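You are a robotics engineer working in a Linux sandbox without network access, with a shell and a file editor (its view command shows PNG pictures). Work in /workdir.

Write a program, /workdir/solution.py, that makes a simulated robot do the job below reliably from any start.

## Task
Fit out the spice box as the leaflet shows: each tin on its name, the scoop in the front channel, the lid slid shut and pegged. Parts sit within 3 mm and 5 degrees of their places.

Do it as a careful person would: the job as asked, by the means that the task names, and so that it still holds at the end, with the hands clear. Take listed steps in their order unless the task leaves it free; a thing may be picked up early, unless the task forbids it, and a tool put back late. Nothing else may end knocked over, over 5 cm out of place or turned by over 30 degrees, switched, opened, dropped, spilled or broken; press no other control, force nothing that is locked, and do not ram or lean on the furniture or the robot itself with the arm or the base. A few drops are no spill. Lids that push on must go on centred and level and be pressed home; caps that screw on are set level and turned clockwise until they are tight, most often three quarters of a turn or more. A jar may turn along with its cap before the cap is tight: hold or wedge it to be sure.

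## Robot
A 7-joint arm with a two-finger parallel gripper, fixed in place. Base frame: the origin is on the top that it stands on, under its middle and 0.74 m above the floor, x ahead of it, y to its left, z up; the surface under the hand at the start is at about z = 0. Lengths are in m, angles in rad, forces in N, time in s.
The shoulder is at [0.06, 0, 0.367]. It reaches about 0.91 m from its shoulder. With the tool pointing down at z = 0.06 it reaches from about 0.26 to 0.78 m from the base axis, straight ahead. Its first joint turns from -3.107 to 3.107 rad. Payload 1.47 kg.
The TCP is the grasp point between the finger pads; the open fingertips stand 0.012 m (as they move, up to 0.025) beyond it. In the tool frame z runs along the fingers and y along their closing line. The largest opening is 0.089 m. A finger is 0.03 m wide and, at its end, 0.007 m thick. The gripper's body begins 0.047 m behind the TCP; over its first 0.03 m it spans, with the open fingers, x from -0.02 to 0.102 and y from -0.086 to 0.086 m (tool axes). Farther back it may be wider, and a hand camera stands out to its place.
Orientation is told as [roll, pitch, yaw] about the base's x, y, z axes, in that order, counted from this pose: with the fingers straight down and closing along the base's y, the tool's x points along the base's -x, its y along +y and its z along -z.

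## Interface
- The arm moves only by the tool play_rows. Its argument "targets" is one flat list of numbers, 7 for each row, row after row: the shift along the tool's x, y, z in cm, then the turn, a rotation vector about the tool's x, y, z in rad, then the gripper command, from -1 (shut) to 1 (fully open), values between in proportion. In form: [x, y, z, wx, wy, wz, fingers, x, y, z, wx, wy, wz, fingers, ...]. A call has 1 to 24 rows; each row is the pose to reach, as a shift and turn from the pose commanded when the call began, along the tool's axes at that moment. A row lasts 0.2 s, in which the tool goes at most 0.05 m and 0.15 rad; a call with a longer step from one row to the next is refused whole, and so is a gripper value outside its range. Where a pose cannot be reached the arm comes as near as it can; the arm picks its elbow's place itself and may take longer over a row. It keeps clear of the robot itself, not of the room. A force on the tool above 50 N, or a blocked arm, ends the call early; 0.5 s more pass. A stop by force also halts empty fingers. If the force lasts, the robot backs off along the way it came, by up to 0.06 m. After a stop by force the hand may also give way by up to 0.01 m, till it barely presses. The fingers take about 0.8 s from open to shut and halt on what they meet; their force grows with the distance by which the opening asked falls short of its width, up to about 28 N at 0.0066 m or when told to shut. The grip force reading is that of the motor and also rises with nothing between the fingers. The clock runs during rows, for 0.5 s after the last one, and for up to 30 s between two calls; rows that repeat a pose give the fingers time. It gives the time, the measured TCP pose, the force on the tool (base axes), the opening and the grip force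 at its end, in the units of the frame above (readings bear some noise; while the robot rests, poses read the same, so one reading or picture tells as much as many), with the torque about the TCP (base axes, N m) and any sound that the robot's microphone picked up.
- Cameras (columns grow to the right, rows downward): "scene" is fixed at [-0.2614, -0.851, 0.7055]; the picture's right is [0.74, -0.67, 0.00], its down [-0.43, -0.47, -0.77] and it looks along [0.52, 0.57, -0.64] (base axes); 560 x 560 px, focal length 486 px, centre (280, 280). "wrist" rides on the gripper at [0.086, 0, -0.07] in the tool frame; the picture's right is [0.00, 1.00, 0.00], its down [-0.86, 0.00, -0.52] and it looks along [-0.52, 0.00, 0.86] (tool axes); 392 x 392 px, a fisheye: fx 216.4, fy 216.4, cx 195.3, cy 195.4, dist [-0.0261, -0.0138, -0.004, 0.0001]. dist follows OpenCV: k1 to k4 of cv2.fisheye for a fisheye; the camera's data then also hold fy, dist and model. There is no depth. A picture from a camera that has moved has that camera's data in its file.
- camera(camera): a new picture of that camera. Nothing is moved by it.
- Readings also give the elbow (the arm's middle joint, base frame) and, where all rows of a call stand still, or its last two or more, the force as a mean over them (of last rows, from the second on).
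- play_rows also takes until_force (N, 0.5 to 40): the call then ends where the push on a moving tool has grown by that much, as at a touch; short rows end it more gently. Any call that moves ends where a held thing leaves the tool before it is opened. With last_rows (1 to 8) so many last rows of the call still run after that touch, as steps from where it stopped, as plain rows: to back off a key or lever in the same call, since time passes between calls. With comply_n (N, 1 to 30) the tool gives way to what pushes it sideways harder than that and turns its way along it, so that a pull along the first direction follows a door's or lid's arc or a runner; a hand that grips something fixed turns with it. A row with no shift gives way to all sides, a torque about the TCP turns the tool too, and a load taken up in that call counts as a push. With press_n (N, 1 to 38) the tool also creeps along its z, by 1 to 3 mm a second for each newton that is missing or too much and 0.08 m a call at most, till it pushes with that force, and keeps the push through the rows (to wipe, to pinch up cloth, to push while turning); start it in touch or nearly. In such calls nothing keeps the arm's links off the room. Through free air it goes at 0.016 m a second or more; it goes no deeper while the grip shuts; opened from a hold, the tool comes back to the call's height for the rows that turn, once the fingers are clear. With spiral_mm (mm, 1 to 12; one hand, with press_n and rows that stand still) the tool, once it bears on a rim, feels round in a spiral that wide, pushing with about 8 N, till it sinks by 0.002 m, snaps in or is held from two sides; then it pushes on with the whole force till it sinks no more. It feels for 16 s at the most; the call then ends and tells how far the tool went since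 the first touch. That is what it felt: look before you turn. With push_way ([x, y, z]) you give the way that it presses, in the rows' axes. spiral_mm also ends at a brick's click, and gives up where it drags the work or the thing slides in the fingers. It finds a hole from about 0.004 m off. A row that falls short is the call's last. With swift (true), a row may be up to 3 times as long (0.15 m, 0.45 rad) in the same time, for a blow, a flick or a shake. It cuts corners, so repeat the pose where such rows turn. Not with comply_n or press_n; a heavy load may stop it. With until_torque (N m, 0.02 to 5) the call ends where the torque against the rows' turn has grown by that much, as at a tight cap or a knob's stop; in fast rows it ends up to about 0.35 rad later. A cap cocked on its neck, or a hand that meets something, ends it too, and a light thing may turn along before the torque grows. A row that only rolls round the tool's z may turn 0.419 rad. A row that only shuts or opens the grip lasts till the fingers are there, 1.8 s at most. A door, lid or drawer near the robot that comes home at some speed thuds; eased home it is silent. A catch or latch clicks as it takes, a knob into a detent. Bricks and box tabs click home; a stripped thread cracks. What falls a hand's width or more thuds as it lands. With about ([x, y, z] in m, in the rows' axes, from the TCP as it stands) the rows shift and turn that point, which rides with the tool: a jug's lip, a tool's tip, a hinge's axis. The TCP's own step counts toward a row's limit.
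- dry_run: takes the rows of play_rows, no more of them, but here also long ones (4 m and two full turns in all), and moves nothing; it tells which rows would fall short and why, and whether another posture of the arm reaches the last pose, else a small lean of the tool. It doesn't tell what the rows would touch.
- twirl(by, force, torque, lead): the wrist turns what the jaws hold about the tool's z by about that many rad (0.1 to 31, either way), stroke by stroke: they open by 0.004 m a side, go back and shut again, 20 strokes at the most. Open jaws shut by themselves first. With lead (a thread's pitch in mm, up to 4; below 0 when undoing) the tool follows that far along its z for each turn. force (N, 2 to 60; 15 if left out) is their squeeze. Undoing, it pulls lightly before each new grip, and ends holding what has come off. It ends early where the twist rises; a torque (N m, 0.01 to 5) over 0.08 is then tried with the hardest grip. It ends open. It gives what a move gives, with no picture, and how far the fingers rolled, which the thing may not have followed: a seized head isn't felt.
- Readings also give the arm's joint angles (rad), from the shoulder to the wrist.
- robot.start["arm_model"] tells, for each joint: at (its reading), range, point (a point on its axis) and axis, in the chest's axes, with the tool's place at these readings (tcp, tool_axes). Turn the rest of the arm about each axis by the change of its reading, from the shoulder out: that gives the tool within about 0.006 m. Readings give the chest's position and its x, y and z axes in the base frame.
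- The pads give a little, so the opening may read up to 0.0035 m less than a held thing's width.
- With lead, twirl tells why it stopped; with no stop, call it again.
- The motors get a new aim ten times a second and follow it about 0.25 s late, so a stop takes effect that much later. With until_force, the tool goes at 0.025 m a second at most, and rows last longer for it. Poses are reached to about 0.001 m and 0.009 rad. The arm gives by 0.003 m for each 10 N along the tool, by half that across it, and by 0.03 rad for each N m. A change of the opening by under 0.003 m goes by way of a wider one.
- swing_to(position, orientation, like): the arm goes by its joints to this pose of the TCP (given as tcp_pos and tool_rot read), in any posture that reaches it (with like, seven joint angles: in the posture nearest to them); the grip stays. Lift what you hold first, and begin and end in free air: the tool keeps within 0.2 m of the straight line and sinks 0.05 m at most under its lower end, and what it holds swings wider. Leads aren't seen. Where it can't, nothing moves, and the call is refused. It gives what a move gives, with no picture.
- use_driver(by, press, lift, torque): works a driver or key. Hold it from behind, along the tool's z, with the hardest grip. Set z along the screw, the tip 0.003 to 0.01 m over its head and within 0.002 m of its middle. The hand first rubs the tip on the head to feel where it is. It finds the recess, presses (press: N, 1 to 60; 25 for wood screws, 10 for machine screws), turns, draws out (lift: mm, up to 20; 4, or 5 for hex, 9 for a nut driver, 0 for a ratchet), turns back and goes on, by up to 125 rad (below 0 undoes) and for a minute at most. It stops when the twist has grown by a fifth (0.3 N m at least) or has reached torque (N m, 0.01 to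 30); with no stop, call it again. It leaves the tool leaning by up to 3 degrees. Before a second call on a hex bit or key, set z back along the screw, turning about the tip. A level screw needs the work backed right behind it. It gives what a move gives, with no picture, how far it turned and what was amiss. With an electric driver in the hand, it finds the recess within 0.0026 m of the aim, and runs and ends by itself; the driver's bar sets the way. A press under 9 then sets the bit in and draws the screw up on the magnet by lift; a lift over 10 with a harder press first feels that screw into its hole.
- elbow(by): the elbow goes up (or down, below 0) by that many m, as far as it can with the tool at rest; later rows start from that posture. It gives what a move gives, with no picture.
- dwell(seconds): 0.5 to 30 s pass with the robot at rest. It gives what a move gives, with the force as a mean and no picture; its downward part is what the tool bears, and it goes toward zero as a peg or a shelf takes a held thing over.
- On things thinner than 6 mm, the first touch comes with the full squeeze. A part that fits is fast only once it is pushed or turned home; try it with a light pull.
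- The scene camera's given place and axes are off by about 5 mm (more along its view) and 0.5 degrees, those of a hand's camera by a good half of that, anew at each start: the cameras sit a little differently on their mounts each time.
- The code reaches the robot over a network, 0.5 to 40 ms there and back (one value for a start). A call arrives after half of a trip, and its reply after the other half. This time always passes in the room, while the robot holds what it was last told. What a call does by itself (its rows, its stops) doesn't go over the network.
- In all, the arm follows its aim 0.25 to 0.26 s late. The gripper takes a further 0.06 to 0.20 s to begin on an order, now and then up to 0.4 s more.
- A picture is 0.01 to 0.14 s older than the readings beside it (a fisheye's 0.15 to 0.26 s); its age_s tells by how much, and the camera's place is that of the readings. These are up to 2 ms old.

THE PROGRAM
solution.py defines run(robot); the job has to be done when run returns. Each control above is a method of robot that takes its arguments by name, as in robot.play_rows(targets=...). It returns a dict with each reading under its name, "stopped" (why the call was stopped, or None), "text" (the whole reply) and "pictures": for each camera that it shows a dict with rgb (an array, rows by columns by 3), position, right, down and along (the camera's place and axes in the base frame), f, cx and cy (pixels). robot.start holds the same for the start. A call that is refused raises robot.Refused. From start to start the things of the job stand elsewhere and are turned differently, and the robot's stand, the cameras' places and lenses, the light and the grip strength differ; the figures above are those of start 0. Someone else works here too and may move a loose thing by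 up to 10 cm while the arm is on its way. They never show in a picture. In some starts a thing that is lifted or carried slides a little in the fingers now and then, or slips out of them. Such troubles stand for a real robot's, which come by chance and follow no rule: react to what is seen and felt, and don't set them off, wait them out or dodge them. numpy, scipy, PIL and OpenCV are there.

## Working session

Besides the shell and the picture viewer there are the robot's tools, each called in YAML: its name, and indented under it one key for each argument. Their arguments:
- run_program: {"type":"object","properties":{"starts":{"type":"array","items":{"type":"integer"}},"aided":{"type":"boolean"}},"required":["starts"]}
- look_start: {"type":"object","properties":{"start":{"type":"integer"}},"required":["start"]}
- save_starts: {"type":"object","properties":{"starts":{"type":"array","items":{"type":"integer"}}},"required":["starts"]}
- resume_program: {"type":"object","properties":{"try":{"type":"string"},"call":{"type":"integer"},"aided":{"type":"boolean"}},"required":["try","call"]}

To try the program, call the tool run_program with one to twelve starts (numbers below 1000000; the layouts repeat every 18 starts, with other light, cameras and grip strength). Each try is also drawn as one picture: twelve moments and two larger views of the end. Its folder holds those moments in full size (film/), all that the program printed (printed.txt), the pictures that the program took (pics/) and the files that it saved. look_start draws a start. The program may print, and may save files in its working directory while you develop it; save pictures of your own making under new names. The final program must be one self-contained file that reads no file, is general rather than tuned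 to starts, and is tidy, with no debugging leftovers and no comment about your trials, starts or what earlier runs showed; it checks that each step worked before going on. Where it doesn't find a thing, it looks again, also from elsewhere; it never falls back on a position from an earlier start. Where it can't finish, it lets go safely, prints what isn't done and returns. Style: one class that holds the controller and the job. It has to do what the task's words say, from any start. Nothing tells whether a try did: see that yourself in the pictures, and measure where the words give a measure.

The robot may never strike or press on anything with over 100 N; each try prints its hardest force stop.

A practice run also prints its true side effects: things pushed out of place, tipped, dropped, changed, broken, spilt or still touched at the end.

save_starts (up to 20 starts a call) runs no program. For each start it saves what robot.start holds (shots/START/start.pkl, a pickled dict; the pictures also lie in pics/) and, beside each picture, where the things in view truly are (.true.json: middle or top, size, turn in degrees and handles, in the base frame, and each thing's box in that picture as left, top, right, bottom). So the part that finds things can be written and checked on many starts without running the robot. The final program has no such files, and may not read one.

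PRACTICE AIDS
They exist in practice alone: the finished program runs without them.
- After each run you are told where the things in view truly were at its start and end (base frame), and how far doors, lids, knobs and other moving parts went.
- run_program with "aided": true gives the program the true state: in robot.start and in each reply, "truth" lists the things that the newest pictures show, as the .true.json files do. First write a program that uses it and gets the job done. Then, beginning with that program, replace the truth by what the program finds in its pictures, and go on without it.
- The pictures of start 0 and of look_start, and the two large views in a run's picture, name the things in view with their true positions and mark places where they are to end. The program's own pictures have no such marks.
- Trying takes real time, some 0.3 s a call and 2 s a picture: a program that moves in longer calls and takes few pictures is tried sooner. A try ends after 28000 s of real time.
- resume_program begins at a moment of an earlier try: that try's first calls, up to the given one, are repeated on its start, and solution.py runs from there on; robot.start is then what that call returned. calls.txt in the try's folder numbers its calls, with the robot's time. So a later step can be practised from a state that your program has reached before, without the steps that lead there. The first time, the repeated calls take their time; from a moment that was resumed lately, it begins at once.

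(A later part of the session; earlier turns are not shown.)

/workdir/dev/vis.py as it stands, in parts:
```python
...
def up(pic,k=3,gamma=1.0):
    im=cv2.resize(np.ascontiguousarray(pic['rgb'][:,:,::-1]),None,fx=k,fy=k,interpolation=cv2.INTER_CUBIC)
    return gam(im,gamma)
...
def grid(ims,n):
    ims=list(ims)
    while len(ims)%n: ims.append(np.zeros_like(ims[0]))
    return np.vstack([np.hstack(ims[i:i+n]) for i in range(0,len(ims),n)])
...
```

```bash
cd /workdir; ls; ls dev runs runs/009_start9; cat dev/base.py; cat dev/vis.py
```

```text
dev
pics
runs
shots
solution.py
start0
v
dev:
ba0.py
base.py
cal0.npy
e1.py
e2.py
e3.py
e4.py
e5.py
e6.py
e7.py
g1.py
g2.py
g9.pkl
geo.py
o1.py
o2.py
o3.py
vis.py

runs:
002_start5
003_start0
004_start0
005_start0
006_start9
007_start9
008_start9
009_start9

runs/009_start9:
calls.txt
film
film.png
log.pkl
pics
printed.txt
solution.py
import numpy as np, cv2, pickle, time, os
from scipy.spatial.transform import Rotation as Rot
R0=np.diag([-1.,1.,-1.])
def toolR(yaw,pitch=0.,roll=0.):
    # pitch/roll about the yawed axes
    return Rot.from_euler('xyz',[roll,pitch,yaw]).as_matrix()@R0
class Dev:
    def __init__(s,robot):
        s.r=robot; s.last=robot.start; s.grip=1.0; s.n=0; s.log=[]
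    @property
    def p(s): return np.array(s.last['tcp_pos'])
    @property
    def R(s): return Rot.from_euler('xyz',s.last['tool_rot']).as_matrix()@R0
    def show(s,tag=''):
        l=s.last
        print(tag,'t',l['t'],l['tcp_pos'],l['tool_rot'],'F',l['ft_force'],'T',l['ft_torque'],'w',l['width'],l['finger_force'],'q',l['joint angles'],l['stopped'],{k:v for k,v in l.items() if k not in ('t','tcp_pos','tool_rot','ft_force','ft_torque','width','finger_force','joint angles','stopped','text','pictures','truth','elbow','chest position','chest axes','arm_model')},list(l.get('pictures',{})))
    def go(s,p=None,R=None,grip=None,step=0.04,rstep=0.14,hold=0,**kw):
        p=s.p if p is None else np.array(p,float); R=s.R if R is None else R
        if grip is not None: s.grip=grip
        while True:
            d=s.R.T@(p-s.p); w=Rot.from_matrix(s.R.T@R).as_rotvec()
            n=max(1,int(np.ceil(max(np.linalg.norm(d)/step,np.linalg.norm(w)/rstep))))
            m=min(n,24-hold)
            rows=[[*(d*100*k/n),*(w*k/n),s.grip] for k in range(1,m+1)]
            rows+=[rows[-1]]*hold
            s.last=s.r.play_rows(targets=[float(x) for r in rows for x in r],**kw)
            if m==n or s.last['stopped']: break
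        return s.last
    def swing(s,p,R,like=None):
        e=Rot.from_matrix(R@R0.T).as_euler('xyz')
        kw={} if like is None else {'like':list(like)}
        s.last=s.r.swing_to(position=[float(x) for x in p],orientation=[float(x) for x in e],**kw)
    def snap(s,tag,cam='wrist'):
        r=s.r.camera(camera=cam)
        rec={'tag':tag,'pic':r['pictures'][cam],'p':s.p,'R':s.R,'truth':r.get('truth'),'width':s.last['width'],'reply':{k:v for k,v in r.items() if k not in('pictures','truth')}}
        s.log.append(rec); return rec
    def save(s,name='log.pkl'):
        pickle.dump(s.log,open(name,'wb'))
    def thing(s,name,k=0):
        return [t for t in s.r.start['truth'] if t['name']==name][k]
    def like(s,p,yaw):
        az=np.arctan2(p[1],p[0]-0.06)
        return [az,0.,0.,2.2,0.,0.9,float((az-yaw)%(2*np.pi)-np.pi)]
    def fly(s,p,yaw,R=None,safe=0.16):
        p=np.array(p,float); R=toolR(yaw) if R is None else R
        lk=s.like(p,yaw); q=s.last['joint angles']
        if abs(lk[6]-q[6])>2.5 or abs(q[2])>0.7:
            if s.p[2]<0.2: s.go([*s.p[:2],0.2])
            s.swing([*p[:2],max(p[2],0.2)],R,lk)
        else:
            if np.linalg.norm(p[:2]-s.p[:2])>0.02 and s.p[2]<safe: s.go([*s.p[:2],safe])
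            s.go([*p[:2],max(p[2],safe)],R)
        s.go(p,R,hold=4)
    def look(s,P,yaw,z,ang=15,tag='',safe=0.16):
        # P seen ang degrees off the vertical
        P=np.array(P,float); h=z+0.07-P[2]; u=np.array([np.cos(yaw),np.sin(yaw)])
        xy=P[:2]-u*h*np.tan(np.radians(ang))+u*0.086
        s.fly([*xy,z],yaw,safe=safe); s.show(tag); return s.snap(tag)
import numpy as np, cv2, pickle
def proj(pic,P):
    P=np.asarray(P,float); Rc=np.array([pic['right'],pic['down'],pic['along']])
    c=(P-np.array(pic['position']))@Rc.T
    if pic.get('model')=='fisheye':
        r=np.hypot(c[...,0],c[...,1])+1e-12; th=np.arctan2(r,c[...,2]); k=pic['dist']
        t2=th*th; td=th*(1+t2*(k[0]+t2*(k[1]+t2*(k[2]+t2*k[3]))))
        return np.stack([pic['cx']+pic['f']*td*c[...,0]/r,pic['cy']+pic['f']*td*c[...,1]/r],-1)
    return np.stack([pic['cx']+pic['f']*c[...,0]/c[...,2],pic['cy']+pic['f']*c[...,1]/c[...,2]],-1)
def plane(pic,o,u,v,w,h,res):
    a=(np.arange(int(w/res))+.5)*res-w/2; b=(np.arange(int(h/res))+.5)*res-h/2
    P=np.array(o)+a[None,:,None]*np.array(u)+b[:,None,None]*np.array(v)
    uv=proj(pic,P).astype(np.float32)
    return cv2.remap(np.ascontiguousarray(pic['rgb'][:,:,::-1]),uv[...,0],uv[...,1],cv2.INTER_CUBIC)
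def up(pic,k=3,gamma=1.0):
    im=cv2.resize(np.ascontiguousarray(pic['rgb'][:,:,::-1]),None,fx=k,fy=k,interpolation=cv2.INTER_CUBIC)
    return gam(im,gamma)
def gam(im,g): return (255*(im/255.)**g).astype(np.uint8)
def grid(ims,n):
    ims=list(ims)
    while len(ims)%n: ims.append(np.zeros_like(ims[0]))
    return np.vstack([np.hstack(ims[i:i+n]) for i in range(0,len(ims),n)])
from scipy.spatial.transform import Rotation as Rot
def adj(pic,x):
    """camera corrected by x = (rotvec, shift) in camera axes [, df, dcx, dcy]"""
    Rc=np.array([pic['right'],pic['down'],pic['along']]).T
    U,_,V=np.linalg.svd(Rc); Rc=U@V
    q=dict(pic); q['position']=np.array(pic['position'])+Rc@np.array(x[3:6])
    Rc=Rc@Rot.from_rotvec(x[:3]).as_matrix()
    q['right'],q['down'],q['along']=Rc.T
    if len(x)>6: q['f']=pic['f']+x[6]; q['cx']=pic['cx']+x[7]; q['cy']=pic['cy']+x[8]
    return q
def ticks(im,w,h,res,step=0.01,col=(0,255,255),o=(0,0),sy=-1):
    H,W=im.shape[:2]
    for a in np.arange(-0.3,0.3,step):
        c=int(round((a-o[0]+w/2)/res-.5))
        if 0<=c<W:
            cv2.line(im,(c,0),(c,8),col,1); cv2.putText(im,'%d'%round(a*1000),(c-12,20),0,0.35,col,1)
        r=int(round((sy*(a-o[1])+h/2)/res-.5))
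        if 0<=r<H:
            cv2.line(im,(0,r),(8,r),col,1); cv2.putText(im,'%d'%round(a*1000),(10,r+4),0,0.35,col,1)
    for a in np.arange(-0.3,0.3,step):
        for b in np.arange(-0.3,0.3,step):
            c=int(round((a-o[0]+w/2)/res-.5)); r=int(round((sy*(b-o[1])+h/2)/res-.5))
            if 0<=c<W and 0<=r<H: im[r,c]=col
    return im
```

```bash
cd /workdir; cat dev/e7.py; cat dev/geo.py; cat dev/g1.py; cat dev/g2.py
```

```text
def run(robot):
    d=Dev(robot); rad=np.radians
    C=np.array([0.3121,0.1948,0]); ps=rad(-88.31)
    X=np.array([np.cos(ps),np.sin(ps),0]); Y=np.array([-X[1],X[0],0]); Z=np.array([0,0,1.])
    W=lambda x,y,z:C+x*X+y*Y+z*Z
    def sh(tag):
        l=d.last; print(tag,np.round([(d.p-C)@X,(d.p-C)@Y,d.p[2]],4),l['tool_rot'],l.get('mean force',l['ft_force']),l['ft_torque'],l['width'],l['finger_force'],(l['stopped'] or '')[:60],l.get('sound',''),[k for k in l if 'ound' in k or 'heard' in k])
    def settle(p,R,tol=0.0004):
        for k in range(6):
            d.go(p,R,hold=2)
            if np.abs(d.p-p)[:2].max()<tol and abs(d.p[2]-p[2])<0.001: break
    g=lambda w:2*w/0.0889-1
    def pick(p,yaw,w,up,tag,R=None):
        R=toolR(yaw) if R is None else R
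        d.grip=g(w); d.fly([p[0],p[1],p[2]+0.035],yaw,R,safe=0.14); settle(np.array(p),R); d.go(grip=-1); d.go(hold=2); sh(tag+' grip'); d.snap(tag+' grip')
        d.go([*d.p[:2],up],hold=3); d.last=robot.dwell(seconds=2); sh(tag+' weigh'); d.snap(tag+' held')
    def down(p,R,f,tag,step=0.003):
        d.go(p,R,step=step,until_force=f); sh(tag); d.go(hold=3); sh(tag)
    def leave(w,tag,up=0.13):
        d.go(grip=g(w)); d.go(hold=2); sh(tag+' open'); d.go([*d.p[:2],up],hold=4); d.snap(tag+' after')
    d.go([*d.p[:2],0.36])
    pick([0.4095,-0.0985,0.06],rad(-90.24),0.022,0.13,'long')
    R=toolR(ps); d.go(W(-0.002,0.017,0.13),R); settle(W(-0.002,0.017,0.122),R); settle(W(-0.0037,0.017,0.112),R)
    down(W(-0.0035,0.017,0.057),R,8,'long'); leave(0.012,'long')
    for (x,y),xs in (((0.4698,-0.0288),-0.032),((0.4691,-0.1689),0.025)):
        pick([x,y-0.022,0.06],rad(-90.2),0.022,0.13,'short')
        R=toolR(ps-np.pi/2); d.go(W(xs,-0.007,0.13),R); d.go(W(xs,-0.007,0.122),R,hold=4); d.snap('short above'); settle(W(xs,-0.0048,0.109),R)
        down(W(xs,-0.005,0.057),R,8,'short'); leave(0.012,'short')
    for k,nm in enumerate(('turmeric','chilli','cumin','kokum','salt','coriander')):
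        t=np.array(d.thing(nm+' tin')['centre'])+[-0.001,-0.001,0]
        pick([t[0],t[1],0.0695],ps,0.03,0.145,nm)
        x=-0.0035+0.057*(k%3-1); y=0.017+(0.0285 if k<3 else -0.0285)
        R=toolR(ps); d.go(W(x,y,0.145),R); d.go(W(x,y,0.135),R,hold=4); d.snap(nm+' above'); settle(W(x,y,0.12),R)
        down(W(x,y,0.066),R,4,nm); leave(0.018,nm)
    a=rad(-85); u=np.array([np.cos(a),np.sin(a),0]); c=np.array([0.2238,0.4758,0])
    pick(c-u*0.025+Z*0.0445,a,0.028,0.13,'scoop')
    R=toolR(ps,rad(14)); d.go(W(-0.03,-0.056,0.13),R,hold=4); d.snap('scoop above'); settle(W(-0.022,-0.056,0.105),R)
    down(W(-0.022,-0.056,0.08),R,3,'scoop',0.002); d.snap('scoop in'); leave(0.0145,'scoop')
    a=rad(97.41)
    pick([0.2897,-0.0558,0.046],a+np.pi,0.04,0.12,'lid') if False else pick([0.2897,-0.0558,0.046],a,0.04,0.12,'lid')
    d.go(W(0.25,0,0.12),toolR(ps+np.pi+rad(90))); d.go(W(0.25,0,0.12),toolR(ps+2*np.pi-0.001)) if False else None
    d.go(W(0.25,0,0.12),toolR(ps),hold=4); d.snap('lid far'); R=toolR(ps)
    d.go(W(0.179,0,0.11),R,hold=4); d.snap('lid above'); d.snap('lid above','scene'); settle(W(0.179,0,0.099),R); d.snap('lid above')
    down(W(0.179,0,0.090),R,2,'lid',0.001); d.snap('lid porch')
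    z=0.0945
    for x in (0.17,0.15,0.12,0.08,0.04,0.01,0.0):
        d.go(W(x,0,z),R,step=0.004,until_force=6); sh('slide'); d.go(hold=3); sh('slide')
    d.snap('lid shut'); leave(0.04,'lid',0.14)
    pick([0.2645,-0.2085,0.059],rad(-90),0.03,0.13,'peg')
    d.go(W(0.0875,0,0.13),R,hold=4); d.snap('peg above'); settle(W(0.0875,0,0.114),R); d.snap('peg above')
    down(W(0.0875,0,0.088),R,5,'peg',0.002); leave(0.03,'peg',0.15)
    d.save()
import sys; sys.path.insert(0,'/workdir/dev')
from vis import *
from scipy.optimize import least_squares
from scipy.ndimage import map_coordinates, gaussian_filter1d
def hit(o,P,lo,hi):
    d=P-o; d=np.where(np.abs(d)<1e-9,1e-9,d)
    t1=(np.array(lo)-o)/d; t2=(np.array(hi)-o)/d
    a=np.minimum(t1,t2).max(-1); b=np.maximum(t1,t2).min(-1)
    return (a<b)&(b>0)&(a<0.995)
def handfree(v,pic,P):
    o=(pic['position']-v['p'])@v['R']; Q=(P-v['p'])@v['R']; w=v['width']/2
    uv=proj(pic,P)
    ok=(uv.min(-1)>6)&(uv.max(-1)<385)&(np.hypot(*(uv-195.5).T)<212)
    for lo,hi in (([-.02,w-.004,-.06],[.02,w+.02,.02]),([-.02,-w-.02,-.06],[.02,-w+.004,.02]),([-.03,-.09,-.2],[.03,.09,-.03])): ok&=~hit(o,Q,lo,hi)
    return ok
def measure(pic,A,B,r,pol=None):
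    """A,B: (n,3) ends of edge pieces; returns offset px, normal, mid, strength"""
    img=pic['rgb'].astype('f4')
    t=np.linspace(0,1,9)[None,:,None]; uv=proj(pic,A[:,None]*(1-t)+B[:,None]*t)
    d=uv[:,-1]-uv[:,0]; n=np.stack([-d[:,1],d[:,0]],-1)/np.linalg.norm(d,axis=1)[:,None]
    s=np.arange(-r-1.5,r+1.51,0.25)
    S=(uv[:,:,None]+n[:,None,None]*s[None,None,:,None]).astype('f4').reshape(-1,len(s),2)
    pr=cv2.remap(img,S[...,0],S[...,1],cv2.INTER_CUBIC).reshape(len(A),9,len(s),3).mean(1)
    g=np.linalg.norm(gaussian_filter1d(pr,2.4,axis=1,order=1),axis=2)[:,6:-6]; s=s[6:-6]
    k=g.argmax(1); ok=(k>0)&(k<len(s)-1); k=np.clip(k,1,len(s)-2); i=np.arange(len(A))
    a,b,c=g[i,k-1],g[i,k],g[i,k+1]
    off=s[k]+0.125*(a-c)/(a-2*b+c-1e-9)
    return uv[:,4]+n*off[:,None],n,np.where(ok,b*4,0)
def pieces(segs,step=0.012):
    A=[];B=[];I=[]
    for j,(a,b,n) in enumerate(segs):
        a=np.array(a,float);b=np.array(b,float)
        for k in range(n): A.append(a+(b-a)*k/n);B.append(a+(b-a)*(k+1)/n);I.append(j)
    return np.array(A)/1000,np.array(B)/1000,np.array(I)
def place(P,pose):
    c,s=np.cos(pose[2]),np.sin(pose[2])
    return P@np.array([[c,s,0],[-s,c,0],[0,0,1]])+[pose[0],pose[1],0]
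def fit(V,model,G,free,pose,cal,occ=None,fcal=6,rs=(4,3,2,2,1.5),fpose=True,verbose=True):
    G=dict(G); cal=np.array(cal,float); pose=np.array(pose,float)
    for r in rs:
        A,B,I=pieces(model(G)); A=place(A,pose);B=place(B,pose); M=[]
        for v in V:
            pic=adj(v['pic'],cal); uv,n,st=measure(pic,A,B,r)
            ok=(st>2)&handfree(v,pic,A)&handfree(v,pic,B)
            if occ:
                inv=lambda P:(P-[pose[0],pose[1],0])@Rot.from_euler('z',pose[2]).as_matrix()
                for lo,hi in occ(G):
                    for P in(A,B): ok&=~hit(inv(pic['position']),inv(P),np.array(lo)/1000,np.array(hi)/1000)
            M.append((uv[ok],n[ok],ok))
        def f(x):
            g=dict(G); g.update(zip(free,x[12:])); a,b,_=pieces(model(g)); P=place((a+b)/2,x[9:12])
            res=[((proj(adj(v['pic'],x[:9]),P[ok])-uv)*n).sum(1) for v,(uv,n,ok) in zip(V,M)]
            return np.r_[np.concatenate(res),(x[:9]-cal)*np.where(np.arange(9)<fcal,0.01,1e5),(x[9:12]-pose)*(0.01 if fpose else 1e5),(x[12:]-[G[k] for k in free])*0.01]
        s=least_squares(f,np.r_[cal,pose,[G[k] for k in free]],loss='cauchy',f_scale=0.3,x_scale='jac')
        cal=s.x[:9]; pose=s.x[9:12]; G.update(zip(free,s.x[12:]))
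    res=s.fun[:-12-len(free)]; II=np.concatenate([I[m[2]] for m in M]); VV=np.concatenate([np.full(m[2].sum(),i) for i,m in enumerate(M)])
    if verbose:
        print('cal',np.round(cal,4),'pose',np.round(pose[:2],4),np.degrees(pose[2]).round(2),'n',len(res),'mad',np.median(np.abs(res)).round(3))
        print({k:round(G[k],2) for k in free})
        print('per edge',[(int(j),int((II==j).sum()),float(np.median(np.abs(res[II==j])).round(2))) for j in np.unique(II)])
        print('per view',[float(np.median(np.abs(res[VV==j])).round(2)) for j in np.unique(VV)])
    return G,pose,cal
from geo import *
L=pickle.load(open('runs/006_start9/log.pkl','rb'))
V=[l for l in L if l['tag'] in('box','close')]
G=dict(lx=-3.5,ly=17,px=57,py=57,lw=21,lh=8.3,lz=10.2,hx=95.5,hy=80.5,ix=-85.5,iy=71,rz=69,wx=79.5,wz=58,p0=-37,p1=-42,pz=54,hx2=95.5)
def model(g):
    S=[]
    for i in(-1,0,1):
        for j in(-.5,.5):
            if (i,j)==(1,.5): continue
            x=g['lx']+i*g['px'];y=g['ly']+j*g['py'];w=g['lw'];h=g['lh'];z=g['lz']
            S+=[((x-w+2,y+s*h,z),(x+w-2,y+s*h,z),3) for s in(-1,1)]+[((x+s*w,y-h+2,z),(x+s*w,y+h-2,z),1) for s in(-1,1)]
    z=g['rz']
    S+=[((-90,s*g['hy'],z),(90,s*g['hy'],z),12) for s in(-1,1)]+[((-g['hx'],-75,z),(-g['hx'],75,z),10)]
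    S+=[((-80,s*g['iy'],z),(75,s*g['iy'],z),12) for s in(-1,1)]+[((g['ix'],-66,z),(g['ix'],66,z),10)]
    S+=[((g['wx'],-66,g['wz']),(g['wx'],66,g['wz']),10),((g['hx'],-70,g['wz']),(g['hx'],70,g['wz']),10)]
    S+=[((-80,g[k],g['pz']),(75,g[k],g['pz']),10) for k in('p0','p1')]
    return S
def occ(g): return [((-95,72,0),(95,80,68)),((-95,-80,0),(95,-72,68)),((-95,-80,0),(-87,80,68)),((80,-80,0),(95,80,57)),((-87,-41.5,0),(80,-37.5,53))]
G,pose,cal=fit(V,model,G,[],[0.313,0.196,np.radians(-88)],np.zeros(9),occ,rs=(7,5,3))
free=[k for k in G if k not in('rz','hx2')]
G,pose,cal=fit(V,model,G,free,pose,cal,occ,rs=(2.5,2,1.5))
fit(V,model,G,free,pose,cal,occ,fcal=9,rs=(1.5,))
pickle.dump((G,pose,cal),open('dev/g9.pkl','wb'))
from geo import *
L=pickle.load(open('runs/006_start9/log.pkl','rb'))
G,pose,cal=pickle.load(open('dev/g9.pkl','rb'))
V=[l for l in L if l['tag']=='div']
def model(g):
    l=g['l'];t=g['t'];z=g['z']
    return [((-l+4,s*t,z),(l-4,s*t,z),12) for s in(-1,1)]+[((s*l,-1.5,z),(s*l,1.5,z),1) for s in(-1,1)]+[((s*l,u*t,20),(s*l,u*t,50),3) for s in(-1,1) for u in(-1,1)]
occ=lambda g:[((-g['l']+.2,-2.3,0),(g['l']-.2,2.3,53.8))]
for l,p in((82.5,[0.4095,-0.0985]),(54,[0.4695,-0.0295]),(54,[0.4695,-0.1695])):
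    g,ps,_=fit(V,model,dict(l=l,t=2.5,z=54),['l','t','z'],[*p,-np.pi/2],cal,occ,fcal=0,rs=(2.5,2,1.5))
V=[l for l in L if l['tag'] in('sliding lid','div','lid peg')]
def model(g):
    l=g['l'];t=g['t'];z=g['z']
    return [((-l+8,s*t,z),(l-4,s*t,z),12) for s in(-1,1)]+[((l,-t+6,z),(l,t-6,z),10),((-l,-t+6,z-2),(-l,t-6,z-2),10)]
fit(V,model,dict(l=93,t=75,z=15.5),['l','t','z'],[0.2895,-0.0555,np.radians(97)],cal,None,fcal=0,rs=(3,2,1.5))
```

```bash
cd /workdir; grep -n -i "lid\|slide\|peg" runs/009_start9/printed.txt | cut -c1-220; python -c "
import sys; sys.path.insert(0,'dev')
from vis import *
L=pickle.load(open('runs/009_start9/log.pkl','rb'))
print([(i,l['tag']) for i,l in enumerate(L)])
S=[l for l in L if l['tag'].startswith('lid') and l['pic']['rgb'].shape[0]==392]
cv2.imwrite('v/a.png',grid([up(l['pic'],1.5) for l in S],3))
"
```

```text
51:lid grip [ 0.2501 -0.0297  0.0462] [-0.002, 0.0, 1.702] [-0.13, -0.05, 0.75] [0.01, 0.03, 0.01] 0.0209 24.0   []
52:lid weigh [ 0.2497 -0.0282  0.1208] [-0.002, 0.003, 1.7] [0.04, -0.05, -1.23] [0.01, 0.01, 0.03] 0.0209 23.9   []
53:lid [ 0.1787 -0.0005  0.0897] [-0.002, 0.0, -1.541] [-0.8, 1.0, -0.8] [0.08, -0.02, -0.03] 0.0209 24.1   []
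54:lid [ 0.1787 -0.0005  0.0897] [-0.002, 0.0, -1.541] [0.13, -0.15, -0.72] [0.0, 0.02, 0.0] 0.0209 24.1   []
55:slide [ 0.1696 -0.0002  0.0943] [0.007, 0.002, -1.541] [0.1, -0.1, -2.1] [-0.01, -0.02, -0.02] 0.0209 24.6   []
56:slide [ 0.1696 -0.0002  0.0942] [0.005, 0.002, -1.541] [-0.04, 0.07, -1.28] [-0.02, -0.05, -0.01] 0.0209 24.0   []
57:slide [0.1652 0.0002 0.0952] [0.005, 0.002, -1.541] [-0.2, 0.4, -1.1] [0.0, 0.0, 0.01] 0.0209 23.1 stopped in row 3: the force on the tool changed by as much a  []
58:slide [ 0.1658 -0.0004  0.095 ] [0.007, 0.002, -1.543] [0.55, 0.01, -1.24] [-0.01, -0.02, -0.04] 0.0209 24.4   []
59:slide [ 1.63e-01 -1.00e-04  9.43e-02] [0.005, 0.002, -1.541] [-0.3, 0.0, -1.6] [0.01, 0.03, -0.01] 0.0209 23.3 stopped in row 3: the force on the tool changed by as much a  []
60:slide [ 0.1628 -0.0002  0.0943] [-0.002, -0.002, -1.541] [0.11, 0.09, -1.27] [-0.02, 0.02, 0.01] 0.0209 24.2   []
61:slide [ 0.1599 -0.0005  0.094 ] [-0.002, -0.002, -1.541] [-0.1, 0.1, -1.2] [-0.02, -0.01, 0.02] 0.0209 23.9 stopped in row 3: the force on the tool changed by as much a  []
62:slide [ 0.1599 -0.0006  0.0936] [-0.002, -0.002, -1.541] [0.01, -0.22, -1.21] [0.0, 0.01, 0.0] 0.0209 23.7   []
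63:slide [ 0.1576 -0.0008  0.094 ] [-0.002, -0.002, -1.541] [0.2, 0.1, -0.4] [0.02, -0.04, 0.01] 0.0209 23.6 stopped in row 2: the force on the tool changed by as much a  []
64:slide [ 0.1576 -0.0009  0.094 ] [-0.002, -0.002, -1.541] [0.16, 0.03, -1.1] [0.02, 0.02, -0.02] 0.0209 23.6   []
65:slide [ 0.1573 -0.0008  0.0932] [-0.002, -0.002, -1.541] [0.1, -0.4, -1.7] [0.01, -0.03, 0.01] 0.0209 23.6 stopped in row 2: the force on the tool changed by as much a  []
66:slide [ 0.1573 -0.0008  0.0932] [-0.002, -0.002, -1.543] [0.19, 0.05, -1.32] [0.01, 0.0, -0.01] 0.0209 23.8   []
67:slide [ 0.1571 -0.0007  0.0938] [-0.002, -0.002, -1.541] [-0.6, -0.4, -1.0] [-0.01, 0.05, 0.01] 0.0209 24.0 stopped in row 2: the force on the tool changed by as much a  []
68:slide [ 0.1572 -0.0007  0.0938] [-0.002, -0.002, -1.541] [-0.09, -0.06, -1.37] [0.01, 0.01, 0.03] 0.0209 23.5   []
69:lid open [ 0.1572 -0.0007  0.0938] [-0.002, -0.002, -1.541] [0.27, 0.0, 0.28] [-0.02, 0.0, -0.01] 0.0396 0.1   []
70:peg grip [ 0.4012 -0.0594  0.059 ] [-0.009, 0.004, -1.572] [-0.09, 0.31, -0.22] [0.0, 0.0, 0.0] 0.0139 23.6   []
71:peg weigh [ 0.402  -0.0592  0.1298] [-0.007, 0.005, -1.569] [0.0, -0.15, -0.28] [0.0, -0.03, 0.02] 0.0139 24.1   []
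72:peg [0.0869 0.0002 0.1115] [0.003, 0.0, -1.548] [1.0, -0.1, -0.5] [0.02, 0.0, 0.0] 0.0139 24.0 stopped in row 4: the force on the tool changed by as much a  []
73:peg [0.0868 0.0003 0.1115] [0.003, 0.0, -1.548] [0.02, -0.07, -0.14] [-0.05, 0.0, 0.01] 0.0139 23.5   []
74:peg open [0.0868 0.0003 0.1115] [0.003, 0.0, -1.548] [0.1, 0.28, -0.26] [0.01, -0.02, -0.03] 0.0296 0.2   []
[(0, 'long grip'), (1, 'long held'), (2, 'long after'), (3, 'short grip'), (4, 'short held'), (5, 'short above'), (6, 'short after'), (7, 'short grip'), (8, 'short held'), (9, 'short above'), (10, 'short after'), (11, 'turmeric grip'), (12, 'turmeric held'), (13, 'turmeric above'), (14, 'turmeric after'), (15, 'chilli grip'), (16, 'chilli held'), (17, 'chilli above'), (18, 'chilli after'), (19, 'cumin grip'), (20, 'cumin held'), (21, 'cumin above'), (22, 'cumin after'), (23, 'kokum grip'), (24, 'kokum held'), (25, 'kokum above'), (26, 'kokum after'), (27, 'salt grip'), (28, 'salt held'), (29, 'salt above'), (30, 'salt after'), (31, 'coriander grip'), (32, 'coriander held'), (33, 'coriander above'), (34, 'coriander after'), (35, 'scoop grip'), (36, 'scoop held'), (37, 'scoop above'), (38, 'scoop in'), (39, 'scoop after'), (40, 'lid grip'), (41, 'lid held'), (42, 'lid far'), (43, 'lid above'), (44, 'lid above'), (45, 'lid above'), (46, 'lid porch'), (47, 'lid shut'), (48, 'lid after'), (49, 'peg grip'), (50, 'peg held'), (51, 'peg above'), (52, 'peg above'), (53, 'peg after')]
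```

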